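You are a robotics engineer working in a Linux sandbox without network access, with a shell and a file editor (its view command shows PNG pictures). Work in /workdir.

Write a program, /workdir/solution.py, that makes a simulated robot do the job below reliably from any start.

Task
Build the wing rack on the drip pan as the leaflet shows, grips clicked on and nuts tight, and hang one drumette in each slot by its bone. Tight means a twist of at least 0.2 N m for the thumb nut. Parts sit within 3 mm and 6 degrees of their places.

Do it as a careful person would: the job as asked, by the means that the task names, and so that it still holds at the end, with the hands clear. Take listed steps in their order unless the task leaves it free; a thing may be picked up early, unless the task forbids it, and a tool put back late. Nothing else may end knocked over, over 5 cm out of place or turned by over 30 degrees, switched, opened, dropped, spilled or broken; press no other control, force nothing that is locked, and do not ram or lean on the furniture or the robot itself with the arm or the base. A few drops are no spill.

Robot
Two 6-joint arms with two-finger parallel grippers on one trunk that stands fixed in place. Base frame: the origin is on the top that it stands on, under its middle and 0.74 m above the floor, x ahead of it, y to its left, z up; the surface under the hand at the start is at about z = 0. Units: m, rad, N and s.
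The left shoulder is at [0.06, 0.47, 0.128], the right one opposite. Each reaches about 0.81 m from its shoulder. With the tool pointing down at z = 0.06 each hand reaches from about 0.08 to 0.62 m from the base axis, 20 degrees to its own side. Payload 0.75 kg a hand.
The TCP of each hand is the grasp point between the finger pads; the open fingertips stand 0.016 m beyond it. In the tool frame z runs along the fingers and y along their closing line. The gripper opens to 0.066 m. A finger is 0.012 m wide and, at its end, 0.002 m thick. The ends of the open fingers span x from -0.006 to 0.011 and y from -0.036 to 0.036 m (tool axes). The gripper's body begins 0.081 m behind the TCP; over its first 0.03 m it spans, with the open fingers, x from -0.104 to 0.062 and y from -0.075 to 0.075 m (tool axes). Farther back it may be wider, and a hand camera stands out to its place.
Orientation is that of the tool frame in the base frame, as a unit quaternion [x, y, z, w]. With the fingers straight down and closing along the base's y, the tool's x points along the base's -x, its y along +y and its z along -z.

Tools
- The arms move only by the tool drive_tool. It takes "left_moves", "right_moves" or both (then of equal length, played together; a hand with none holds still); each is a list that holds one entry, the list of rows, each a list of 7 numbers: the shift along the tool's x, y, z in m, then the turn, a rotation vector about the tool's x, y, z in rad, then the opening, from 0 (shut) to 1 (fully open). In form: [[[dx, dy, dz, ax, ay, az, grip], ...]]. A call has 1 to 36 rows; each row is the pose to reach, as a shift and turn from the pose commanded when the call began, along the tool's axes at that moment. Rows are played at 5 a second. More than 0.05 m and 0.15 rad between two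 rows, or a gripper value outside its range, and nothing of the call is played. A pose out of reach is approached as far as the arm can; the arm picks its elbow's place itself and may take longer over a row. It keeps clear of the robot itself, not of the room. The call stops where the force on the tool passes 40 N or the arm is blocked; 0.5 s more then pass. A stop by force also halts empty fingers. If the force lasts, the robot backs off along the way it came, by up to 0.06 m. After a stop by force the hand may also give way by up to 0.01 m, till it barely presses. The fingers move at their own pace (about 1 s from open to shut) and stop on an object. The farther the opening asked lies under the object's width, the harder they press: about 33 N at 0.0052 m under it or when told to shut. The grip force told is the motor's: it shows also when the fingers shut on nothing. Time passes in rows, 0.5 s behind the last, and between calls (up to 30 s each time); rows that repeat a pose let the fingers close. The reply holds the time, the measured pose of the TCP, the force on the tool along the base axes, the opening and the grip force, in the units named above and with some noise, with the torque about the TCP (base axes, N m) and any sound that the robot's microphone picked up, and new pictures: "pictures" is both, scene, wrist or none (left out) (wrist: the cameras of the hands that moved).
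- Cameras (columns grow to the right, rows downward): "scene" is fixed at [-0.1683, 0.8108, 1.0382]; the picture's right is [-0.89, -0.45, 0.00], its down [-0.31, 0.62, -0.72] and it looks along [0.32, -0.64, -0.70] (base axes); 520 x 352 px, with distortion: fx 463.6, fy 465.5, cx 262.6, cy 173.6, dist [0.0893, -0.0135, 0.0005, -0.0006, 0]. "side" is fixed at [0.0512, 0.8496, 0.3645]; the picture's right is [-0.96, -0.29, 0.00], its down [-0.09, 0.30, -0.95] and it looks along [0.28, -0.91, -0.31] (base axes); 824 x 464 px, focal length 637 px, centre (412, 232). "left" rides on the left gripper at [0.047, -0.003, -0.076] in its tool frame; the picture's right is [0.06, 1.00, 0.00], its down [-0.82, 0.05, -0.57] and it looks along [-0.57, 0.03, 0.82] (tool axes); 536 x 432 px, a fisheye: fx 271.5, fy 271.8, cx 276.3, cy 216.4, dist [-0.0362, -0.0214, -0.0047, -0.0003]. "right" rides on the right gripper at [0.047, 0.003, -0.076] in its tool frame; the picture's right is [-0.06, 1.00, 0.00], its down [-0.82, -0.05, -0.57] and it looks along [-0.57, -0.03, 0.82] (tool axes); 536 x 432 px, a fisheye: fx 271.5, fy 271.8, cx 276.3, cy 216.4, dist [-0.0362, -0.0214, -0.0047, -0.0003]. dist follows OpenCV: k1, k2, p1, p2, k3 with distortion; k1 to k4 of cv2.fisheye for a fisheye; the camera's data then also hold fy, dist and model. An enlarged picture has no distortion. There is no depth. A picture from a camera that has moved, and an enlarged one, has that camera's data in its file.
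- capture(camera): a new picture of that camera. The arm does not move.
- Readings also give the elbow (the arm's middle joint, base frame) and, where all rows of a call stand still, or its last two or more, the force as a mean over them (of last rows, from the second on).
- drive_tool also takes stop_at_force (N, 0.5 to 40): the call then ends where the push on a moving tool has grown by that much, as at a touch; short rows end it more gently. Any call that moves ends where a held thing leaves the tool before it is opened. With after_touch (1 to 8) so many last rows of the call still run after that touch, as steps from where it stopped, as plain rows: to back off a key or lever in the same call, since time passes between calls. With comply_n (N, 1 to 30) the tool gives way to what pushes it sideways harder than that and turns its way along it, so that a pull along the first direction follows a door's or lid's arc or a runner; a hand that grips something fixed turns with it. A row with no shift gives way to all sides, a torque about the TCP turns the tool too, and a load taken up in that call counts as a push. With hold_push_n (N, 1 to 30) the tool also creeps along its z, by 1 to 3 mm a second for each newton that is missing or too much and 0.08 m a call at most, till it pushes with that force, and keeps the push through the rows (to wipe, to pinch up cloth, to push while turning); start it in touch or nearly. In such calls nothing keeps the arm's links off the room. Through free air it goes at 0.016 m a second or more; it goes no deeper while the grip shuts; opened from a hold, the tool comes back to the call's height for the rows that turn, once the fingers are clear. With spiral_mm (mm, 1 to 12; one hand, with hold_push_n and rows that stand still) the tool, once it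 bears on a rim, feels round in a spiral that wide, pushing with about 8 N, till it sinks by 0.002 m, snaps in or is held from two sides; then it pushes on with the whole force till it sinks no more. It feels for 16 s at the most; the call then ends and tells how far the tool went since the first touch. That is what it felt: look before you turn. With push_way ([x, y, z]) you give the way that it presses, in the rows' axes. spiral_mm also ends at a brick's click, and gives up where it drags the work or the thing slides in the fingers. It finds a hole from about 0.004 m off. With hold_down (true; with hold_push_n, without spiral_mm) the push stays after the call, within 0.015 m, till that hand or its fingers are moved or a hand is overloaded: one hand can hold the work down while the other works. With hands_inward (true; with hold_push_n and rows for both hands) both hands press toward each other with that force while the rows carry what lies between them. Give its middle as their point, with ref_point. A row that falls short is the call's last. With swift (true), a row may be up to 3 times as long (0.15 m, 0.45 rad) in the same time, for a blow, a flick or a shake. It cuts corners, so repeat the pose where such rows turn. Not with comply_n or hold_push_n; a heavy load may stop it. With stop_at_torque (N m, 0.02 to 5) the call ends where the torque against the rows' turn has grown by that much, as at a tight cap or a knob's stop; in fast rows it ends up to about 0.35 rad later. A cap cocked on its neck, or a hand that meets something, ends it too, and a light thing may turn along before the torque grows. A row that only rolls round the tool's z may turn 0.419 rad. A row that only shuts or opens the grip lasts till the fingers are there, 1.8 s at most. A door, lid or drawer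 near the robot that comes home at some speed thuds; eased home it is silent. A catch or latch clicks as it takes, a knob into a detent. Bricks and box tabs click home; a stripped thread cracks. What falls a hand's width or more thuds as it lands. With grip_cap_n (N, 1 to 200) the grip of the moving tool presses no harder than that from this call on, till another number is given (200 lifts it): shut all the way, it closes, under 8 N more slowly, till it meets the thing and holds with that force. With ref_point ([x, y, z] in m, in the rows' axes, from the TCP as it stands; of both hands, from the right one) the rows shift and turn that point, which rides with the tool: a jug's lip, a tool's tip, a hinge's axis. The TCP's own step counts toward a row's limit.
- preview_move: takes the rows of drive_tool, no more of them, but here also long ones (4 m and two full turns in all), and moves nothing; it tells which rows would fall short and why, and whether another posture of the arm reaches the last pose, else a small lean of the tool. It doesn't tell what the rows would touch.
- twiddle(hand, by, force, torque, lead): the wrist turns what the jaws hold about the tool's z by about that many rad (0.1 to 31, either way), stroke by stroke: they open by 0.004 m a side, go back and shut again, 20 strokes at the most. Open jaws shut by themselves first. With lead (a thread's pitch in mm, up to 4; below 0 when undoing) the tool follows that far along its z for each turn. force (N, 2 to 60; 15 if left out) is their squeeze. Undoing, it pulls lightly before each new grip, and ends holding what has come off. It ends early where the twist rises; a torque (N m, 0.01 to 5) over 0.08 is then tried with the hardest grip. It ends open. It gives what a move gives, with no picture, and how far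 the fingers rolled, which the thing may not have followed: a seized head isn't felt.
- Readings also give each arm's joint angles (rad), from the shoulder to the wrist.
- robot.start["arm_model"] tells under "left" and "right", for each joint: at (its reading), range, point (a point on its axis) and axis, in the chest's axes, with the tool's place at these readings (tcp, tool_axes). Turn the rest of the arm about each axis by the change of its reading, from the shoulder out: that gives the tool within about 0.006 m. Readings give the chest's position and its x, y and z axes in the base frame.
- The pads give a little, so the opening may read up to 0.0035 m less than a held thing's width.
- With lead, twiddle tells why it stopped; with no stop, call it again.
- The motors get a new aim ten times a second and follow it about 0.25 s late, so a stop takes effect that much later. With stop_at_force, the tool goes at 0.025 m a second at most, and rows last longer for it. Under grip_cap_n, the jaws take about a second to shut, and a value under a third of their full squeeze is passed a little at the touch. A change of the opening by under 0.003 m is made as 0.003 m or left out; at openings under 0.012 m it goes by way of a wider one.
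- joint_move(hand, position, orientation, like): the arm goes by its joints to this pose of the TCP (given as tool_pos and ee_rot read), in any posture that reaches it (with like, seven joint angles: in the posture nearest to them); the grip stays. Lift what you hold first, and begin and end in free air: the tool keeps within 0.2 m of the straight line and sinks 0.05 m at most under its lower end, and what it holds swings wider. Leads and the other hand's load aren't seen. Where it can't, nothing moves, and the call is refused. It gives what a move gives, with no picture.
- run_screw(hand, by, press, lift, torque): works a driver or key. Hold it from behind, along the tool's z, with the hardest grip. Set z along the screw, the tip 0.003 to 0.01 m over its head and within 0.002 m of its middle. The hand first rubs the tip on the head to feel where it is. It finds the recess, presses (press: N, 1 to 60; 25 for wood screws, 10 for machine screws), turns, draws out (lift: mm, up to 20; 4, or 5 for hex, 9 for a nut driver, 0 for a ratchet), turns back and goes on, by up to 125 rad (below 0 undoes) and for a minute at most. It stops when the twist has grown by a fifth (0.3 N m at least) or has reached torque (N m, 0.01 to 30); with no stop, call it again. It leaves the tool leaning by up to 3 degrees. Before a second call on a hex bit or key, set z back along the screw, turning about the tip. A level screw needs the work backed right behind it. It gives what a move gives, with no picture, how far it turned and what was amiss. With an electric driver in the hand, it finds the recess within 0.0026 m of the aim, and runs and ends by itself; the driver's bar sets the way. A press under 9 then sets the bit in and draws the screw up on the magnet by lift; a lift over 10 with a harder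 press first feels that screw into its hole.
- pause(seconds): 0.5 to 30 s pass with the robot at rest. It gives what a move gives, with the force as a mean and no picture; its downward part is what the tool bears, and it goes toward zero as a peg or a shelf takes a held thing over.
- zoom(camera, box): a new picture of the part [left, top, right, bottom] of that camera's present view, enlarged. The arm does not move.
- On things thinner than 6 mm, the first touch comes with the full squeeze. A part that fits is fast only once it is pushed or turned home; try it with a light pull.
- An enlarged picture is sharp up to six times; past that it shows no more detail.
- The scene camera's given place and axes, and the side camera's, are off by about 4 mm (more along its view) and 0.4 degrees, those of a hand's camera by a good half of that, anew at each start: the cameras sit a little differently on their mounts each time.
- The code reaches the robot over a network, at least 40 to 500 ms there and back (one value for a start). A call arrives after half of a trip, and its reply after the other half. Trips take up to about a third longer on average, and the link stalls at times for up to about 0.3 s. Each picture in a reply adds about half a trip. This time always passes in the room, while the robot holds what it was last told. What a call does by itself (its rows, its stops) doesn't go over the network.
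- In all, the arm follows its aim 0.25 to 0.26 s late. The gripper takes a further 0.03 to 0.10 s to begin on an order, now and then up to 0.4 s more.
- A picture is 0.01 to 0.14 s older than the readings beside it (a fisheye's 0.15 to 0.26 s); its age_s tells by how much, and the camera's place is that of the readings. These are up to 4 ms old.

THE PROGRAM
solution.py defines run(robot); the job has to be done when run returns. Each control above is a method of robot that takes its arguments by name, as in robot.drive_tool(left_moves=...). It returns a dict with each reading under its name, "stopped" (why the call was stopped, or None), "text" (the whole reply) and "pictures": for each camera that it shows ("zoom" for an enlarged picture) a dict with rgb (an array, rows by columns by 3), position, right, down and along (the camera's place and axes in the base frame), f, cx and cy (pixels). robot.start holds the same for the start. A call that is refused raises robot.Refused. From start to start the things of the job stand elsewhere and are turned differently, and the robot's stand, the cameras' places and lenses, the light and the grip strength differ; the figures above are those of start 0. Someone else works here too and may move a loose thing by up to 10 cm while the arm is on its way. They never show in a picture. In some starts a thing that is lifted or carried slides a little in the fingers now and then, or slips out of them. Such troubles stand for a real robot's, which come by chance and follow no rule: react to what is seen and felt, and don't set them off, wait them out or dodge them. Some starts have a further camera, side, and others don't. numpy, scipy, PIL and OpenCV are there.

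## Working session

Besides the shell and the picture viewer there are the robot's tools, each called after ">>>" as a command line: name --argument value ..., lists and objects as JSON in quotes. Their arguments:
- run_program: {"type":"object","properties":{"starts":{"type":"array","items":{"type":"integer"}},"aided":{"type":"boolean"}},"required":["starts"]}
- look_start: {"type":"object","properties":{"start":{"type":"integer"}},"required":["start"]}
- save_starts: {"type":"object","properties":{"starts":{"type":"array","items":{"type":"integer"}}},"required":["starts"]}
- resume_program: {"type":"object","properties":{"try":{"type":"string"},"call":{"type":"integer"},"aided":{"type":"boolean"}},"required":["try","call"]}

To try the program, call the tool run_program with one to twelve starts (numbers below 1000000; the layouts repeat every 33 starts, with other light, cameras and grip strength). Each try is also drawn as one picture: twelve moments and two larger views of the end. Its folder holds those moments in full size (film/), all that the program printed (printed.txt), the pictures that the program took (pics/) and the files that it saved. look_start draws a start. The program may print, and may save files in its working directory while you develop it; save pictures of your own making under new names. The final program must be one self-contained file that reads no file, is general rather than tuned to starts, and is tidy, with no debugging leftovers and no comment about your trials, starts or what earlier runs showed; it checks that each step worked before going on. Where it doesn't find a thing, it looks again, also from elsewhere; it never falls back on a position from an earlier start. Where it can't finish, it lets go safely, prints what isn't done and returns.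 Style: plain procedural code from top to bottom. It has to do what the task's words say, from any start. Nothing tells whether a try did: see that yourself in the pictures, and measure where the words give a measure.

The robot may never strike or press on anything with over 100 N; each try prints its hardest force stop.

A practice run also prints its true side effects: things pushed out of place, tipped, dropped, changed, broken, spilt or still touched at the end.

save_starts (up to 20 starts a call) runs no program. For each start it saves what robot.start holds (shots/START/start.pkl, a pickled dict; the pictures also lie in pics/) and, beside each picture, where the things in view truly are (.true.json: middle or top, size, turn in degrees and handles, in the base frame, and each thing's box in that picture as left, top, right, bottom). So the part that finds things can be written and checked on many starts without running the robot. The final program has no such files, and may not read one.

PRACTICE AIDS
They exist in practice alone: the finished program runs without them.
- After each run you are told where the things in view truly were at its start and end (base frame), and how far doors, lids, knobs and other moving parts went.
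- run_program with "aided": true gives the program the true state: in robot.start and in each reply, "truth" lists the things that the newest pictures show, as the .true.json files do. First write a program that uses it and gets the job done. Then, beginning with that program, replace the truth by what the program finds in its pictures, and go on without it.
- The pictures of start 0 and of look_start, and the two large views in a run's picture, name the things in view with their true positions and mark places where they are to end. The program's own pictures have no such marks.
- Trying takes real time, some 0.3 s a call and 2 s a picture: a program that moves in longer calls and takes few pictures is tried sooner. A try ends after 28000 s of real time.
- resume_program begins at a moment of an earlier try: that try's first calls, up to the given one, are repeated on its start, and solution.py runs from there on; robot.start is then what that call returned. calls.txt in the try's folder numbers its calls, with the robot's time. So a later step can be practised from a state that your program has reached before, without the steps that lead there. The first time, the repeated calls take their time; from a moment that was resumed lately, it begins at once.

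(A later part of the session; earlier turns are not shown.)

```bash
cd /workdir && cat src/40_motion.py src/45_setup.py
```

```text
# ---------------------------------------------------------------- moving an arm
# Poses are true poses. Each is turned into the command that makes the soft, sticky joints stop there.

STIFFNESS = np.array([43.0, 265, 227, 10, 37, 10.4])           # N m per rad
SAG = np.array([0, 3.0, 3.0, 15, 12, 0]) * 1e-3                # rad per N m of the arm's own weight
PLAY = np.array([3.2, 10.5, 6.5, 1.2, 1.2, 5.0]) * 1e-3         # rad lost to friction
FULL_OPENING = 0.066


class Trouble(Exception):
    """A step did not work; it may be tried again."""


def lose(thing):
    """Mark a thing as one that has to be searched for. Returns the trouble to raise."""
    thing.update(lost=True, seat=None)
    return Trouble(f"a {thing['name']} is not where it was")


def call(control, **arguments):
    try:
        reply = getattr(LINK["robot"], control)(**arguments)
    except LINK["robot"].Refused as refusal:
        raise Trouble(f"{control} was refused: {refusal}") from refusal
    if "left_tool_pos" in reply:
        LINK["reading"] = reply
    for grip in named("grip"):
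        grip["clicked"] |= bool(grip["hand"]) and "snap" in str(reply.get("heard"))
    return reply


def held_by(hand):
    return next((thing for thing in THINGS if thing["hand"] == hand), None)


def aim_of(hand):
    """The true pose that the hand was last sent to."""
    return forward(hand, ARM[hand]["joints"] + ARM[hand]["offsets"]["value"])[:2]


def slipped_out(hand):
    thing = held_by(hand)
    return thing is not None and opening(hand) < 0.5 * thing["width"]


def command_for(hand, push=None):
    """The pose to command for the wanted joint angles, pushing with this force."""
    arm = ARM[hand]
    push = arm["push"] if push is None else push
    pos, rot, axes, points = forward(hand, arm["joints"] + arm["offsets"]["value"])
    wrist = pos - WRIST_TO_TCP * rot[:, 2]
    weights = ((1, 7.8, 0.3 * points[1] + 0.7 * points[2]), (2, 7.2, 0.37 * points[2] + 0.63 * wrist),
               (4, 7.0, wrist + 0.09 * rot[:, 2]))
    torque = sum(weight * jacobian(axes, points, at)[2] * (np.arange(6) <= last) for last, weight, at in weights)
    extra = SAG * torque + PLAY * arm["way"] + arm["bias"] + push @ jacobian(axes, points, pos)[:3] / STIFFNESS
    return forward(hand, arm["joints"] + extra)[:2]


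def take_stock(hand):
    """After a call that ended on its own: go on from where the hand is."""
    arm = ARM[hand]
    arm.update(joints=read_joints(hand), command=read_pose(hand), way=np.zeros(6), bias=np.zeros(6),
               push=np.zeros(3), in_step=False)


def get_in_step(hand):
    """Give the command anew in the base frame, since rows only tell changes. The hand must be free."""
    if not ARM[hand]["in_step"]:
        pos, rot = command_for(hand)
        call("joint_move", hand=hand, position=pos.tolist(), orientation=Rotation.from_matrix(rot).as_quat().tolist())
        ARM[hand].update(command=(pos, rot), in_step=True)


def play(hand, commands, **options):
    arm, rows, last = ARM[hand], [], ARM[hand]["command"]
    for pos, rot in commands:
        shift, twist = pos - last[0], turn_vector(rot @ last[1].T)
        count = int(max(norm(shift) / 0.049, norm(twist) / 0.148)) + 1
        rows += [nudged(last, np.r_[shift, twist] * (k + 1) / count) for k in range(count)]
        last = pos, rot
    for first in range(0, len(rows), 36):
        steps = [compose(inverse(arm["command"]), pose) for pose in rows[first:first + 36]]
        moves = [[*shift.tolist(), *turn_vector(twist).tolist(), arm["grip"]] for shift, twist in steps]
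        reply = call("drive_tool", **{hand + "_moves": [moves]}, **options)
        arm["command"] = rows[first:first + 36][-1]
        if reply["stopped"]:
            take_stock(hand)
            raise Trouble(f"the {hand} hand was stopped: {reply['stopped']}")
    (pos, rot), aim = tool_pose(hand), aim_of(hand)
    if norm(pos - aim[0]) > 0.04 or norm(turn_vector(rot @ aim[1].T)) > 0.25:
        take_stock(hand)
        get_in_step(hand)
        raise Trouble(f"the {hand} hand did not get to where it was sent")
    if slipped_out(hand):
        raise Trouble(f"the {held_by(hand)['name']} slipped out of the fingers")


def follow(hand, poses, rest=0):
    arm, commands = ARM[hand], []
    for pose in poses:
        joints = solve_joints(hand, pose, arm["joints"] + arm["offsets"]["value"]) - arm["offsets"]["value"]
        arm["way"] = np.clip(arm["way"] + (joints - arm["joints"]) / 0.002, -1, 1)
        arm["joints"] = joints
        commands.append(command_for(hand))
    play(hand, commands + commands[-1:] * rest)


def between(hand, start, end, step, ease=False):
    """Poses on the straight way, turning the way round that the wrist can."""
    (yaw, lean), (end_yaw, end_lean) = yaw_and_lean(start[1]), yaw_and_lean(end[1])
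    swing = wrap((end_yaw - roll_of(hand, end)) - (yaw - roll_of(hand, start)))
    change = roll_of(hand, end) - roll_of(hand, start) + swing
    angle = np.hypot(change, norm(end_lean - lean))
    count = int(max(norm(end[0] - start[0]) / step, angle / min(0.14, 8 * step))) + 1
    shares = list(np.arange(1, count + 1) / count)
    if ease:
        shares[-1:] = 1 - np.array([0.45, 0.15, 0]) / count
    return [within_reach(hand, (start[0] + share * (end[0] - start[0]),
                                turn(lean + share * (end_lean - lean)) @ pointing_down(yaw + share * change)))
            for share in shares]


def move(hand, pose, step=0.012, rest=0):
    follow(hand, between(hand, aim_of(hand), pose, step, ease=step > 0.005), rest)


def rise(hand, height, step=0.012):
    move(hand, raised(aim_of(hand), height), step)


def settle(hand, tolerance=1.2 * MM, height=3 * MM, tip=None, roll=0.009):
    """Correct until the tip (a point in the tool frame) is this near its aim, unless it rests on something.

    The heavy joints stick, so the last millimetres sideways are made up with the wrist.
    """
    arm, tip = ARM[hand], np.zeros(3) if tip is None else tip
    for attempt in range(8):
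        joints = read_joints(hand)
        pos, rot, axes, points = forward(hand, joints + arm["offsets"]["value"])
        rates, error = jacobian(axes, points, pos + rot @ tip)[:3], arm["joints"] - joints
        miss = rates @ error
        stretch = jacobian(axes, points, pos - WRIST_TO_TCP * rot[:, 2])[:2, 1:3] @ error[1:3]
        heavy = abs(miss[2]) > height or norm(stretch) > 3 * MM
        step = error * [abs(error[0]) > 0.004, heavy, heavy, 0, 0, abs(error[5]) > roll]
        if miss[2] < -0.011 or abs(miss[2]) < height and norm(miss[:2]) < tolerance and (attempt > 2 or not step.any()):
            break
        arm["way"] = np.where(np.abs(step) > 0.002, np.sign(step), arm["way"])
        step *= 0.8
        step[3:5] = np.linalg.lstsq(rates[:2, 3:5], (miss - rates @ step)[:2], rcond=0.05)[0]
        step[3:5] *= 0.6 + 0.4 * ramp(norm(step[3:5]), 0.005, 0.015)
        arm["bias"] = np.clip(arm["bias"] + step, -0.025, 0.025)
        play(hand, [command_for(hand)] * 2)
    return miss


def press(hand, force):
    """Build up a downward push from where the hand is aimed, or take it back."""
    start, end = ARM[hand]["push"], -force * UP
    ARM[hand]["push"], rows = end, int(norm(end - start) / 4) + 1
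    if norm(end - start):
        play(hand, [command_for(hand, start + min(row / rows, 1) * (end - start)) for row in range(1, rows + 2)])


def set_grip(hand, width, **options):
    ARM[hand]["grip"] = float(np.clip(width / FULL_OPENING, 0, 1))
    play(hand, [ARM[hand]["command"]], **options)


def roll(hand, angle, width, step=0.41, **options):
    """Set the opening, then roll the tool about its own axis. Tells why it was stopped, if it was."""
    arm = ARM[hand]
    arm["grip"] = width / FULL_OPENING
    rows = [[0, 0, 0, 0, 0, float(part), arm["grip"]] for part in np.linspace(0, angle, int(abs(angle) / step) + 2)]
    stopped = call("drive_tool", **{hand + "_moves": [rows]}, **options)["stopped"]
    sense = np.sign(arm["model"]["axis"][5] @ arm["model"]["rot"][:, 2])
    arm.update(joints=arm["joints"] + [0, 0, 0, 0, 0, sense * angle], command=turned_by(arm["command"], angle))
    if stopped:
        take_stock(hand)
    return stopped


# ---------------------------------------------------------------- keeping clear

def gap_to(points, shape):
    return min((points @ planes[:, :3].T + planes[:, 3]).max(1).min() for planes in shape["solids"])


def surroundings(hand, ignore=(), alone=False):
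    """What this hand may run into, as (pose, shape)."""
    found = [(pose_of(thing), thing["shape"]) for thing in THINGS
             if thing["value"] is not None and thing["hand"] != hand and not any(thing is one for one in ignore)]
    return found + FIXTURES + [(tool_pose(other(hand)), shape) for shape in (HAND_BODY, fingers_shape(66)) if not alone]


def least_gap(parts, things, enough=0.03):
    """The least gap between two lists of (pose, shape)."""
    least = enough
    for (pos, rot), shape in parts:
        points = shape["bulk"] @ rot.T + pos
        low, high = points.min(0) - least, points.max(0) + least
        for (at, axes), solid in things:
            if norm(np.clip(at, low, high) - at) < solid["size"]:
                near = solid["bulk"] @ axes.T + at
                if (near.min(0) < high).all() and (near.max(0) > low).all():
                    least = min(least, gap_to((near - pos) @ rot, shape), gap_to((points - at) @ axes, solid))
    return least


def clearance(pose, width, things, load=None, enough=0.03):
    """The least gap between the hand at this pose, with its load (pose in the hand, shape), and the things."""
    parts = [(pose, HAND_BODY), (pose, fingers_shape(round(width / MM)))]
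    return least_gap(parts + ([(compose(pose, load[0]), load[1])] if load else []), things, enough)


def posture_cost(hand, pose, width, lift=0.0):
    """How awkward it is for the arm to stand here, over the bare table, and to rise by lift."""
    tips, body = lowest_of(pose, fingers_shape(round(width / MM))), lowest_of(pose, HAND_BODY)
    if tips < 0.001 or body < 0.008 or not can_reach(hand, pose) or not can_reach(hand, raised(pose, lift)):
        return np.inf
    spare = min(spare_reach(hand, pose), spare_reach(hand, raised(pose, lift)))
    return (3 * ramp(spare, 0.035, 0) ** 2 + (roll_of(hand, pose) / np.pi) ** 2 + (np.arccos(min(-pose[1][2, 2], 1)) / 0.65) ** 2
            + 2 * ramp(tips, 0.004, 0.001) + 2 * ramp(body, 0.025, 0.008))


def way_out(pose):
    """The level direction in which the tool leaves this pose if it is under the rack, else zero."""
    x, y, z = on_pan(pose[0])
    under = bool(seated("plate")) and abs(x) < 0.17 and abs(y) < 0.085 and z < 0.105
    return under * np.sign(on_pan(pose[0] - 0.1 * pose[1][:, 2])[1]) * named("pan")[0]["value"][1][:, 1]


def backed_off(pose, distance):
    """The tool pose drawn up so far along the fingers' inner faces, and out from under the rack."""
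    closing, over_rim = pose[1][:, 1], np.clip(pose[0][2] + distance - 0.045, 0, distance)
    return pose[0] + distance * unit(UP - closing[2] * closing) + over_rim * way_out(pose), pose[1]


def lift_out(hand, height):
    """Lift what the hand holds, and draw it out from under the rack."""
    pose, outward = aim_of(hand), way_out(aim_of(hand))
    if not outward.any():
        return rise(hand, height, 0.008)
    pos, rot = backed_off(pose, height)
    move(hand, (pos, rot), 0.006)
    move(hand, (pos + 0.07 * outward + 0.015 * UP, rot), 0.008)


def crowding_cost(pose, width, things, lift=0.0):
    """How near the hand comes to these things when it stands here and when it rises by lift."""
    poses = [backed_off(pose, share * lift) for share in ((0, 0.5, 1, 1.5, 2) if way_out(pose).any() else (0, 1))]
    body = least_gap([(one, HAND_BODY) for one in poses], things, 0.02)
    gap = least_gap([(one, fingers_shape(round(width / MM))) for one in poses], things, min(body, 0.006))
    return 4 * ramp(gap, 0.006, 0) ** 2 + 40 * ramp(gap, 0.0005, -0.005) + 4 * ramp(body, 0.02, 0) ** 2


def cheapest(options, further_cost, limit=24.0):
    """The option whose cost is least once the further cost, which is slow to reckon, is added. None if none will do."""
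    best = None
    for option in sorted(options, key=lambda option: option["cost"]):
        cost = option["cost"] + further_cost(option) if option["cost"] < limit else limit
        if cost < limit:
            best, limit = dict(option, cost=cost), cost
    return best


def travel(hand, goal, rest=2):
    """Go to a pose in free air, as high over the things as need be."""
    arm, thing = ARM[hand], held_by(hand)
    start, goal, things = aim_of(hand), within_reach(hand, goal), surroundings(hand)
    load, width = thing and (thing["value"], thing["shape"]), opening(hand)
    hang = start[0][2] - lowest_of(compose(start, load[0]), load[1]) if thing else 0
    lowest = max(hang, 0.02) + (0.11 if norm(flat(goal[0] - start[0])) > 0.08 else 0)
    step, routes = 0.025 if thing else 0.04, []
    ends = [clearance(pose, width, things, load) for pose in (start, goal)]
    for height in lowest + np.arange(0, 0.25, 0.03):
        over = [within_reach(hand, raised(pose, max(0, height - pose[0][2]))) for pose in (start, goal)]
        stops = [start] + [pose for pose, end in zip(over, (start, goal)) if pose[0][2] > end[0][2] + MM] + [goal]
        legs = list(zip(stops, stops[1:]))
        short = max(min(0.025, *(gap + 0.25 * norm(pose[0] - end[0]) for gap, end in zip(ends, (start, goal))))
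                    - clearance(pose, width, things, load) for a, b in legs for pose in between(hand, a, b, 0.03))
        routes.append((short, height, legs))
        if short < 4 * MM:
            break
    legs = min(routes, key=lambda route: route[0] + 0.02 * route[1])[2]
    arm["bias"] = np.zeros(6)
    follow(hand, [pose for a, b in legs for pose in between(hand, a, b, step, ease=True)], rest)
    get_in_step(hand)


def park(hand):
    """Rest the hand beside its own shoulder, out of the other's way."""
    place = np.array([0.3, 0.45 * side_of(hand), 0.27])
    if norm(aim_of(hand)[0] - place) > 0.05:
        travel(hand, (place, pointing_down(0)), rest=0)


# ---------------------------------------------------------------- taking pictures

def viewpoint(hand, point, yaw, distance, pitch, off):
    """The tool pose whose camera sees the point so far off the fingers' direction."""
    rot = pointing_down(yaw, pitch)
    camera = point - distance * rot @ [-np.sin(off), 0, np.cos(off)]
    return camera - rot @ ARM[hand]["mount"]["value"][0], rot


def wide_view(hand):
    return make_view(hand, call("capture", camera=hand)["pictures"][hand])


def close_view(hand, points, margin=12):
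    """An enlarged picture of these points, or the whole one if they spread too far."""
    arm = ARM[hand]
    pos, rot = compose(tool_pose(hand), arm["mount"]["value"])
    pixels = to_pixels(arm["lens"], (np.array(points) - pos) @ rot)
    middle, half = (pixels.max(0) + pixels.min(0)) / 2, np.maximum(np.ptp(pixels, axis=0) / 2 + margin, 36)
    corners = np.clip([middle - half, middle + half], 0, arm["size"])
    if half.max() > 150 or np.ptp(corners, axis=0).min() < 30:
        return wide_view(hand)
    return make_view(hand, call("zoom", camera=hand, box=corners.astype(int).ravel().tolist())["pictures"]["zoom"])
def set_up(robot):
    start = robot.start
    LINK.update(robot=robot, reading=start)
    BELIEF.update(cov=np.zeros((0, 0)), estimates=[])
    THINGS.clear()
    chest, level = np.array(start["chest position"]), np.eye(3)
    for hand in HANDS:
        given, picture = start["arm_model"][hand], start["pictures"][hand]
        model = dict(at=np.array(given["at"])[JOINTS], axis=unit(np.array(given["axis"])[JOINTS]),
                     point=np.array(given["point"])[JOINTS] + chest, tcp=np.array(given["tcp"]) + chest,
                     rot=orthonormal(np.array(given["tool_axes"]).T), range=np.array(given["range"])[JOINTS].T)
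        mount = compose(inverse(read_pose(hand)), camera_pose(picture))
        ARM[hand] = dict(model=model, given_mount=mount, grip=1.0, table=[], size=picture["rgb"].shape[1::-1],
                         lens={key: picture[key] for key in ("f", "fy", "cx", "cy", "dist", "model")},
                         offsets=new_estimate([0.02, 0.015, 0.02, 0.035, 0.04, 0.035], value=np.zeros(6)),
                         mount=new_estimate(spread(2.5, 2.5, 0.3, 0.3), value=mount))
        take_stock(hand)
    for name, count in dict(pan=1, leaflet=1, grip=2, cup=1, post=2, plate=1, nut=2, drumette=12).items():
        for _ in range(count):
            new_thing(name, SHAPES[name])
    pole = plain_shape(lathe([(58, 0), (58, 30), (24, 110)], 12), lathe([(24, 0), (24, 700)], 12))
    base = plain_shape(lathe([(128, 0), (128, 25), (87, 90), (87, 172)], 16))   # with the berth that the arm gives it
    FIXTURES[:] = [((np.zeros(3), level), pole)] + [((flat(shoulder(hand)), level), base) for hand in HANDS]
```

```bash
cd /workdir && cat src/50_find.py
```

```text
# ---------------------------------------------------------------- finding things

CELL = 2.5 * MM
TABLE = np.stack(np.meshgrid(np.arange(-0.1, 0.72, CELL), np.arange(-0.7, 0.7, CELL), 0.0, indexing="ij"), -1)[:, :, 0]


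def open_pixels(view, height=0.0):
    """Which pixels show what lies at this height, rather than the robot, the rack, the leaflet or the lens's rim."""
    level, known = 0.022 if height < 0.08 else RACK_TOP * MM + 0.005, view.setdefault("open", {})
    if level not in known:
        rows, columns = view["image"].shape[:2]
        pixels = np.stack(np.meshgrid(np.arange(2, columns, 4), np.arange(2, rows, 4)), -1)
        pos, rot = eye(view)
        rays = to_rays(view["lens"], pixels.reshape(-1, 2)) @ rot.T
        ends = pos + rays * ((pos[2] - level) / np.maximum(-rays[:, [2]], 0.1))
        solids = [solid for solid in blockers(view) if solid[0] is None or solid[0]["name"] == "leaflet" or solid[0]["seat"]]
        free = ~hidden(ends, pos, solids).reshape(pixels.shape[:2]) & in_picture(view, pixels)
        known[level] = cv2.resize(cv2.erode(free.astype(np.uint8) * 255, np.ones((3, 3))), (columns, rows))
    return known[level]


def shows(view, pixels, height):
    return (sample(open_pixels(view, height), pixels) > 127) & in_picture(view, pixels)


def colours(view):
    """Lightness, redness and blueness of every pixel, as logarithms."""
    logs = np.log(view["image"] + 8)
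    return np.dstack([logs[..., 1], logs[..., 0] - logs[..., 1], logs[..., 2] - logs[..., 1]])


def learn_table_colour(view):
    usable = colours(view)[(open_pixels(view) > 127) & (view["image"].max(2) < 250)]
    ARM[view["hand"]]["table"].append(np.median(usable[usable[:, 0] > np.percentile(usable[:, 0], 65)], axis=0))


def tint_of(name, view):
    """How much each pixel looks like this kind, by its colour relative to the bare table."""
    relative = colours(view) - np.median(ARM[view["hand"]]["table"], axis=0)
    return TINTS[name](*np.moveaxis(relative, 2, 0)).astype(np.float32)


TINTS = dict(
    pan=lambda light, red, blue: ramp(light, -0.2, -0.5) * ramp(blue - red, -0.05, 0.1),
    grip=lambda light, red, blue: ramp(red, 0.45, 0.7) * ramp(red + blue, 0.25, 0.5),
    nut=lambda light, red, blue: (0.65 * ramp(light, -0.6, -1.1) + 0.35 * ramp(light, -1.4, -2)) * ramp(red - blue, 0.45, 0.25),
    drumette=lambda light, red, blue: ramp(red, 0.2, 0.35) * ramp(red + blue, -0.25, -0.1) * ramp(red + blue, 0.5, 0.3))
BLOTS = dict(pan=(10, 154, 84, 24), grip=(14, 32, 9, 8), nut=(14, 11, 11, 8), drumette=(27, 14, 14, 12))


def sight_weights(view, height):
    """How well the view shows each cell of the table's grid at this height, and at which pixel."""
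    points, camera = TABLE + height * UP, eye(view)
    pixels = project(view, points, camera)
    way = camera[0] - points
    distance = np.linalg.norm(way, axis=2)
    weight = (way[..., 2] / distance).clip(0) ** 4 / np.maximum(distance / 0.3, 0.7)
    return (weight * shows(view, pixels, height)).astype(np.float32), pixels


def peaks(score, kinds, count, apart):
    """The best cells of a score map, as (score, position, which kind of pattern scored there)."""
    score, found = score.copy(), []
    for _ in range(count):
        at = np.unravel_index(score.argmax(), score.shape)
        found.append((score[at], TABLE[at], kinds[at]))
        score[np.linalg.norm(TABLE - TABLE[at], axis=2) < apart] = -1
    return found


def blot_scores(name, views, yaws, level=0.0):
    """For each cell, how well a blot of this thing's colour and size fits there, and at which of the yaws."""
    height, length, width, border = np.array(BLOTS[name]) * MM
    total, weights = 0, 0.03
    for view in views:
        weight, pixels = sight_weights(view, level + height)
        total, weights = total + weight * (2 * sample(tint_of(name, view), pixels) - 1), weights + weight
    half = int((np.hypot(length, width) + border) / CELL) + 1
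    grid, scores = np.stack(np.mgrid[-half:half + 1, -half:half + 1], -1) * CELL, []
    for yaw in yaws:
        outside = (np.abs(grid @ spin(yaw)[:2, :2]) - (length, width)).max(2)
        core, rim = outside < 0, (outside > CELL) & (outside < CELL + border)
        pattern = 0.6 * core / core.sum() - 0.4 * rim / rim.sum()
        scores.append(cv2.filter2D(total / weights, -1, pattern.astype(np.float32), borderType=cv2.BORDER_CONSTANT))
    return np.max(scores, 0), np.argmax(scores, 0)


def slopes_at(view, pixels):
    """How fast the logarithm of each colour changes to the right and downward at these pixels."""
    if "slopes" not in view:
        logs = cv2.GaussianBlur(np.log(view["image"] + 12), (0, 0), 0.8)
        view["slopes"] = [cv2.Sobel(logs, -1, dx, 1 - dx, scale=1000).astype(np.int16) for dx in (1, 0)]
    return [sample(slope, pixels) / np.float32(8000) for slope in view["slopes"]]


def outline_scores(shape, views, poses, allowed, used=4):
    """For each allowed cell, how well this shape's edges show if it is there, and at which of the poses."""
    block, sights = 14, [sight_weights(view, poses[0][0][2] + 0.02)[0] for view in views]
    best, best_pose = np.full(allowed.shape, -1.0), np.zeros(allowed.shape, int)
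    for i, j in np.unique(np.argwhere(allowed) // block, axis=0) * block:
        cells = np.s_[i:i + block, j:j + block]
        ranking = np.argsort([-sight[cells].mean() for sight in sights])
        for number, (shift, rot) in enumerate(poses):
            places = TABLE[cells].reshape(-1, 3) + shift
            probe = dict(shape=shape, value=(places.mean(0), rot), hand=None)
            total, count = 0, 20
            for view in (views[k] for k in ranking[:used]):
                own, _, normals, cues = expected_edges(view, probe, solids_of(probe, probe["value"], shape))
                if len(own):
                    pick = np.linspace(0, len(own) - 1, min(len(own), 70)).astype(int)
                    pixels = project(view, places[:, None] + own[pick] @ rot.T)
                    seen = shows(view, pixels, shift[2])
                    (dx, dy), (nx, ny) = slopes_at(view, pixels), normals[pick].T[..., None]
                    across, along = dx * nx + dy * ny, np.abs(dx * ny - dy * nx).mean(2)
                    across = np.where(cues[pick].any(1), (across * cues[pick]).sum(2), np.abs(across).mean(2)).clip(0)
                    total, count = total + (seen * (across - along) / (across + along + 0.03)).sum(1), count + seen.sum(1)
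            score = (total / count + np.zeros(len(places))).reshape(best[cells].shape)
            best_pose[cells] = np.where(score > best[cells], number, best_pose[cells])
            best[cells] = np.maximum(score, best[cells])
    return best, best_pose


def area(x, y):
    return (TABLE[..., 0] > x[0]) & (TABLE[..., 0] < x[1]) & (TABLE[..., 1] > y[0]) & (TABLE[..., 1] < y[1])


def around(point, radius):
    return np.linalg.norm(TABLE - flat(point), axis=2) < radius


EVERYWHERE = area((0.04, 0.69), (-0.68, 0.68)) | area((-0.07, 0.05), (-0.38, 0.38))
# half sizes of the patch round each kind in which no other thing's middle can stand
FOOTPRINTS = dict(pan=(160, 92), grip=(36, 14), cup=(26, 26), post=(20, 20), plate=(150, 52), nut=(18, 18),
                  drumette=(26, 26), leaflet=(112, 220))
# per kind: the height it stands at, how unsure that, its lean and yaw are, its yaws, its least score and share of edges
STANDING = dict(pan=(0, 0.2, 0.1, 4, range(-40, 41, 4), 0.2, 0.4), leaflet=(-3, 1, 0.3, 0.5, [0], 0.25, 0.4),
                grip=(5, 4, 4, 6, range(0, 180, 10), 0.55, 0.33), cup=(0, 0.5, 0.2, 0, [0], 0.25, 0.33),
                post=(8, 1, 0.7, 5, [0], 0.15, 0.36), plate=(20, 1.5, 0.3, 2, range(-12, 13, 4), 0.25, 0.4),
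                nut=(5, 4, 3, 0, [0], 0.18, 0.4), drumette=(5, 1.5, 1.5, 10, [0], 0.2, 0.3))
# per kind: the levels in mm on which it may come to rest when it has fallen
LEVELS = dict(nut=(4, RACK_TOP), post=(4, 18), plate=(4, 20, RACK_TOP + 8))
FALLEN = spread(5, 5, 10, 9)


def postures(name, yaw):
    """The orientations in which a kind may come to rest."""
    if name == "grip":
        return [spin(yaw) @ turn([roll * DEG, 0, 0]) for roll in (0, 90, -90, 30, -30, 60, -60, 180)]
    if name == "plate":
        return [spin(angle * DEG) for angle in range(0, 180, 4)]
    level, tilts, step = dict(nut=((0, 180), (40, 65, 90), 45), cup=((0, 180), (18, 90), 45),
                              post=((0,), (90,), 8), drumette=((0,), (55, 97), 24))[name]
    return ([tilted(0, tilt * DEG) for tilt in level]
            + [tilted(toward * DEG, tilt * DEG) for tilt in tilts for toward in range(0, 360, step)])


def unclaimed(thing):
    """The cells where this thing may be, given where the others are."""
    free = EVERYWHERE.copy()
    for (pos, _), shape in FIXTURES[:3]:
        free &= np.linalg.norm(TABLE - pos, axis=2) > shape["bulk"][:, 0].max() + 0.006
    if thing["name"] == "nut":
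        free &= np.abs((np.abs(on_pan(TABLE))[..., :2] - (0.151, 0.081)).max(2)) > 0.012
    for one in THINGS:
        loose = not one["seat"] or one["name"] in ("grip", "post")
        if one is not thing and one["value"] is not None and not one["hand"] and loose:
            if one["name"] != "pan" or thing["name"] in ("cup", "nut") and not thing["plan"]:
                middle = spot_on(one, 0.1) if one["name"] == "leaflet" else middle_of(one)
                free &= (np.abs((TABLE - middle) @ spin(heading(one)))[..., :2] > np.array(FOOTPRINTS[one["name"]]) * MM).any(2)
    return free


def best_views(views, point, count):
    def worth(view):
        camera = eye(view)
        pixels = project(view, point + 0.025 * np.array([[1, 0, 0], [-1, 0, 0], [0, 1, 0], [0, -1, 0], [0, 0, 1]]), camera)
        return shows(view, pixels[None], point[2]).mean() ** 2 * unit(camera[0] - point)[2] / norm(camera[0] - point)
    return [view for view in sorted(views, key=worth, reverse=True)[:count] if worth(view) > 0]


def prospects(name, views, allowed, count, level=None):
    """The points that look most like this kind, as (score, point, guesses): upright, or lying anyhow on this level."""
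    height, z, lean, turned, yaws, least_score, _ = STANDING[name]
    shape, yaws, upright = SHAPES[name], np.array(yaws) * DEG, level is None
    base = (height if upright else level) * MM * UP
    sigma = spread(25 if name == "pan" else 5, z, turned, lean) if upright else FALLEN
    if name in BLOTS:
        patterns = [[spin(yaw)] if upright else postures(name, yaw) for yaw in yaws]
        scores, best = blot_scores(name, views, yaws, 0 if upright else base[2] - 4 * MM)
    else:
        patterns = [[rot] for rot in (map(spin, yaws) if upright else postures(name, 0))]
        scores, best = outline_scores(shape, views, [resting(shape, rot, base) for rot, in patterns], allowed, 4 if upright else 1)
    return [(score, point + base, [(resting(shape, rot, point + base), sigma) for rot in patterns[number]])
            for score, point, number in peaks(np.where(allowed, scores, -1), best, count, 0.026) if score > least_score]


def tried_out(thing, views, point, guesses):
    """The match of that guess for a thing near this point which shows best. The thing stays unknown."""
    views, results = best_views(views, point + 0.02 * UP, 3), []
    for guess in guesses:
        set_thing(thing, *guess)
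        results.append(match(views, [thing])[0])
    thing["value"] = None
    return max(results, key=lambda result: (result["share"] - 0.2) * result["count"])


def spot(things, views, region):
    """Find things of one kind that stand upright in these views. Returns those that were not found."""
    name, missing = things[0]["name"], list(things)
    for thing in things:
        thing.update(value=None, hand=None, inspected=name not in ("grip", "cup", "nut"))
    places = prospects(name, views, region & unclaimed(things[0]), len(things) + 3)
    if name not in BLOTS:
        places.sort(key=lambda place: -place[0] - tried_out(things[0], views, *place[1:])["share"])
    for _, point, guesses in places:
        if missing and unclaimed(missing[0])[tuple(((point - TABLE[0, 0])[:2] / CELL).round().astype(int))]:
            if fit_best(best_views(views, point + 0.02 * UP, 3), missing[:1], guesses, need=STANDING[name][-1]):
                missing.pop(0)
            else:
                missing[0]["value"] = None
    return missing


def has_room(thing, pose):
    """Whether a thing at this pose would be outside all other things."""
    cores = np.array([pose[0] + pose[1] @ middle for middle, _ in thing["shape"]["balls"]])
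    others = [(pose_of(one), one["shape"]) for one in THINGS if one is not thing and one["value"] is not None]
    return cores[:, 2].min() > -MM and all(gap_to((cores - pos) @ rot, shape) > -MM for (pos, rot), shape in others + FIXTURES)


def sightings(thing, views, region):
    """The poses, upright or fallen, in which these views may show a thing; the likeliest first."""
    name, found = thing["name"], []
    thing.update(value=None, hand=None, shape=SHAPES[name], inspected=False)
    for level in LEVELS.get(name, (4,)):
        allowed = region & (unclaimed(thing) if level < RACK_TOP else around(named("pan")[0]["value"][0], 0.16))
        for score, point, guesses in prospects(name, views, allowed, 3 if name in BLOTS else 8, level):
            result = tried_out(thing, views, point, guesses)
            if result["share"] > (0.2 if name in BLOTS else 0.3) and has_room(thing, result["pose"]):
                found.append((score * (result["share"] - 0.2) * result["count"], result["pose"]))
                note("sighting", name, score, result["share"], result["count"], result["pose"][0] * 1000, "lean", turn_onto(UP, result["pose"][1][:, 2]) / DEG)
    return [pose for _, pose in sorted(found, key=lambda one: -one[0])]


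def looks_right(view, thing):
    """Whether a thing's colour shows where it is believed to be."""
    least = dict(grip=0.4, nut=0.12, drumette=0.12 * (tilt_of(pose_of(thing)[1]) > 30 * DEG)).get(thing["name"])
    if not least:
        return True
    height, length, width, _ = np.array(BLOTS[thing["name"]]) * MM
    points = np.array([spot_on(thing, x * length, y * width, height) for x in (-0.7, -0.35, 0.35, 0.7) for y in (-0.5, 0, 0.5)])
    pixels, solids = project(view, points), [solid for solid in blockers(view) if solid[0] is not thing]
    seen = in_picture(view, pixels) & ~hidden(points, eye(view)[0], solids)
    return seen.sum() < 3 or sample(tint_of(thing["name"], view), pixels[None])[0, seen].mean() > least


def outline_of(thing, low=-1.0, high=1.0):
    pos, rot = pose_of(thing)
    points = thing["shape"]["bulk"]
    return points[(points[:, 2] > low) & (points[:, 2] < high)] @ rot.T + pos


def look_from(hand, point, yaw, distance=0.3, pitch=0.0, off=10 * DEG):
    """A picture of this point, from farther away if the hand would come near something."""
    things = surroundings(hand)
    for extra in np.arange(0, 0.2, 0.02):
        pose = within_reach(hand, viewpoint(hand, np.array(point, float), yaw, distance + extra, pitch, off))
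        if clearance(pose, FULL_OPENING, things, enough=0.05) > 0.04:
            break
    travel(hand, pose)
    return wide_view(hand)


def face_anew(thing, earlier):
    """Bring a free hand's camera to see a thing well, from another side than in the earlier views. Tells which, if any."""
    middle, points = middle_of(thing), outline_of(thing)[::3]
    ways = [(view["hand"], unit(flat(eye(view)[0] - middle))) for view in earlier]
    solids = [solid for one in THINGS if one is not thing and one["value"] is not None
              for solid in solids_of(one, pose_of(one), one["shape"])]
    options = []
    for hand, yaw, pitch, far in product(HANDS, ALL_ROUND, (-5, 10, 25), (0, 0.04, 0.1)):
        pose = viewpoint(hand, middle, yaw * DEG, 0.125 + thing["shape"]["size"] + far, pitch * DEG, 20 * DEG)
        camera = compose(pose, ARM[hand]["mount"]["value"])[0]
        alike = sum(6 * max(unit(flat(camera - middle)) @ way, 0) ** 2 + (hand != used) for used, way in ways)
        if not held_by(hand):
            cost = posture_cost(hand, pose, FULL_OPENING) + alike + 20 * far + 0.5 * (pitch < 0)
            options.append(dict(cost=cost, hand=hand, pose=pose, camera=camera))
    best = cheapest(options, lambda option: 8 * hidden(points, option["camera"], solids).mean() + 20 * ramp(
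        clearance(option["pose"], FULL_OPENING, surroundings(option["hand"], alone=True)), 0.025, 0.01), 20)
    if best:
        park(other(best["hand"]))
        ARM[best["hand"]]["grip"] = 1.0
        travel(best["hand"], best["pose"])
    return best and best["hand"]


def guesses_for(thing):
    """The ways in which a thing may rest where it was last seen, upright first."""
    name, shape, pose = thing["name"], thing["shape"], thing["value"]
    _, z, lean, turned = STANDING[name][:4]
    point = flat(middle_of(thing)) + max(lowest_of(pose, shape), 0.002) * UP
    upright = resting(shape, spin(heading(thing)), point)
    if name == "post":
        flipped = compose(pose, (SHOULDER * MM * UP, tilted(0, np.pi)))
        others = [compose(one, (shift * MM * UP, np.eye(3))) for one in (pose, flipped) for shift in range(-45, 46, 15)]
    else:
        others = [resting(shape, rot, point) for rot in postures(name, heading(thing))]
    return [(upright, spread(4, z, turned, 0.3))] + [(one, FALLEN) for one in [pose] + others]


def straighten(thing):
    """A round thing's own yaw means nothing: choose it so that its y axis is level."""
    pos, rot = thing["value"]
    if thing["name"] in ("cup", "nut", "drumette") and tilt_of(rot) > 3 * DEG:
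        thing.update(value=(pos, tilted(bearing(rot[:, 2]), tilt_of(rot))), shape=SHAPES[thing["name"]])


def inspect(thing):
    """See from two sides how a thing stands or lies. Tells whether it is there."""
    views, thing["lost"] = [], True
    for _ in range(2):
        hand = face_anew(thing, views)
        if not hand:
            return False
        views.append(close_view(hand, outline_of(thing), 30))
    seen = fit_best(views, [thing], guesses_for(thing), sure=1 if thing["name"] in ("grip", "post") else 0.55)
    seen = (seen and has_room(thing, thing["value"]) and any(looks_right(view, thing) for view in views)
            and sum(len(expected_edges(view, thing, blockers(view))[0]) for view in views) > 70)
    thing.update(inspected=seen, lost=not seen)
    straighten(thing)
    note("inspected", thing["name"], thing["inspected"], thing["value"][0] * 1000, "lean", turn_onto(UP, thing["value"][1][:, 2]) / DEG, "low", lowest_of(thing["value"], thing["shape"]) * 1000)
    return seen


def calibrate(hand):
    """Learn this arm's joint offsets from views of the pan from several sides. Returns the views."""
    pan, toward, views, good = named("pan")[0], -90 * DEG * side_of(hand), [], 0
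    for yaw, pitch, distance, along, across in CALIBRATION_VIEWS * 2:
        centre = pan["value"][0] if pan["value"] else [0.33, 0, 0] + flat(RANDOM.uniform(-0.04, 0.04, 2)) * len(views[:1])
        views.append(look_from(hand, centre + [along, across * side_of(hand), 0], yaw * toward, distance, pitch * DEG))
        learn_table_colour(views[-1])
        if pan["value"] is not None and fit(views[-1:], [pan], 0.3) or not spot([pan], views[-1:], area((0.1, 0.6), (-0.3, 0.3))):
            good += 1
        if good == len(CALIBRATION_VIEWS):
            return views
    raise Trouble("the pan is not to be seen")


CALIBRATION_VIEWS = [(0.5, 0, 0.33, -0.03, 0.03), (0.9, 15, 0.26, -0.04, 0.03), (1.7, 0, 0.24, 0.0, 0.05),
                     (1.2, 25, 0.2, 0.08, 0.02), (0.0, 15, 0.24, 0.0, 0.05), (-0.6, -10, 0.24, -0.08, 0.05),
                     (0.6, -15, 0.2, -0.1, 0.04), (0.2, 20, 0.27, 0.03, 0.03)]
SURVEY_VIEWS = [(0.47, 0.24, 0, 15), (0.33, 0.25, 0, 0), (0.18, 0.22, 0, 0), (0.03, 0.2, 0, 0), (0.3, 0.38, -90, 0), (0.42, 0.42, 0, 0)]


def survey():
    """Calibrate both arms and find what is to be seen from above."""
    views, pan = [], named("pan")[0]
    for hand in HANDS:
        park(hand)
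    for hand in ("right", "left"):
        views += calibrate(hand)
        for x, y, yaw, pitch in SURVEY_VIEWS:
            views.append(look_from(hand, (x, y * side_of(hand), 0), yaw * side_of(hand) * DEG, 0.32, pitch * DEG))
            fit(views[-1:], [pan])
        park(hand)
    x, y, _ = pan["value"][0]
    for name, region in (("leaflet", area((x + 0.14, x + 0.34), (y - 0.12, y + 0.12))), ("grip", EVERYWHERE), ("drumette", EVERYWHERE),
                         ("plate", area((0.15, 0.5), (y + 0.12, y + 0.32))), ("post", area((0.15, 0.62), (y - 0.33, y - 0.1))),
                         ("nut", EVERYWHERE), ("cup", EVERYWHERE)):
        for view in views:
            view.pop("open", None)
        missing = spot(named(name), views, region)
        for thing in missing if name in ("grip", "nut") else ():
            for pose in sightings(thing, views, region)[:1]:
                set_thing(thing, pose, FALLEN)
        note(name, "missing", len(missing), [(t["value"][0] * 1000, round(heading(t) / DEG)) for t in named(name) if t["value"] is not None])
    for thing in THINGS:
        if thing["value"] is None and thing["name"] in ("plate", "post"):
            find_again(thing)
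        thing["home"] = thing["value"]
    near, far = sorted((post["value"][0] for post in named("post")), key=lambda pos: pos[0])
    FIXTURES.append((((near + far) / 2, spin(bearing(far - near))), SHAPES["board"]))
    FIXTURES.append((named("plate")[0]["value"], SHAPES["rest"]))
    for side in (1, -1):
        points = np.array([flat(one["value"][0]) for one in named("drumette") if one["value"] and one["value"][0][1] * side > 0])
        if len(points) == 6 and np.linalg.norm(points - points.mean(0), axis=1).max() < 0.085:
            along = np.linalg.svd(points - points.mean(0))[2][0]
            FIXTURES.append(((points.mean(0), spin(bearing(along))), SHAPES["tray"]))
    return True


def views_round(centre):
    """Pictures from above of the table round this point, one after the other."""
    hand = min(HANDS, key=lambda hand: norm(centre - shoulder(hand)) + (held_by(hand) is not None))
    park(other(hand))
    ARM[hand]["grip"] = 1.0
    yaw = bearing(centre - shoulder(hand))
    for ahead, swing in ((0.03, 0), (-0.06, 0), (0, 1.3), (0, -1.3)):
        yield look_from(hand, centre + spin(yaw) @ [ahead, 0, 0], yaw + swing, 0.28, 10 * DEG)


def views_all_over():
    for hand in HANDS:
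        park(other(hand))
        for x, y, yaw, pitch in SURVEY_VIEWS + [(0.38, 0.03, -60, 15), (0.15, 0.03, -60, 0)]:
            point = [x, y * side_of(hand), 0] + flat(RANDOM.uniform(-0.03, 0.03, 2))
            yield look_from(hand, point, yaw * side_of(hand) * DEG, 0.32, pitch * DEG)


def views_under_rack():
    for hand, x in product(HANDS, (-70, 70)):
        park(other(hand))
        yield look_from(hand, seat_pose(seat(x, 0, 20))[0], -90 * DEG * side_of(hand), 0.27, 30 * DEG, 22 * DEG)


def searches(centre):
    """Ever wider searches for what was last over this point, as (views, region)."""
    views = []
    for view in views_round(centre) if centre is not None else ():
        views.append(view)
        if len(views) % 2 == 0:
            yield views, around(centre, 0.08 + 0.03 * len(views))
    if seated("plate"):
        yield list(views_under_rack()), around(named("pan")[0]["value"][0], 0.17)
    yield list(views_all_over()), EVERYWHERE


def find_again(thing):
    """Search for a thing, and make sure of it from close by."""
    last, wrong = thing["value"], []
    for views, region in searches(last and flat(middle_of(thing))):
        for pose in sightings(thing, views, region)[:3]:
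            set_thing(thing, pose, FALLEN)
            if all(norm(pose[0] - point) > 0.005 for point in wrong) and inspect(thing):
                return
            wrong.append(pose[0])
    thing["value"] = last
    raise Trouble(f"a {thing['name']} is not to be seen")
```

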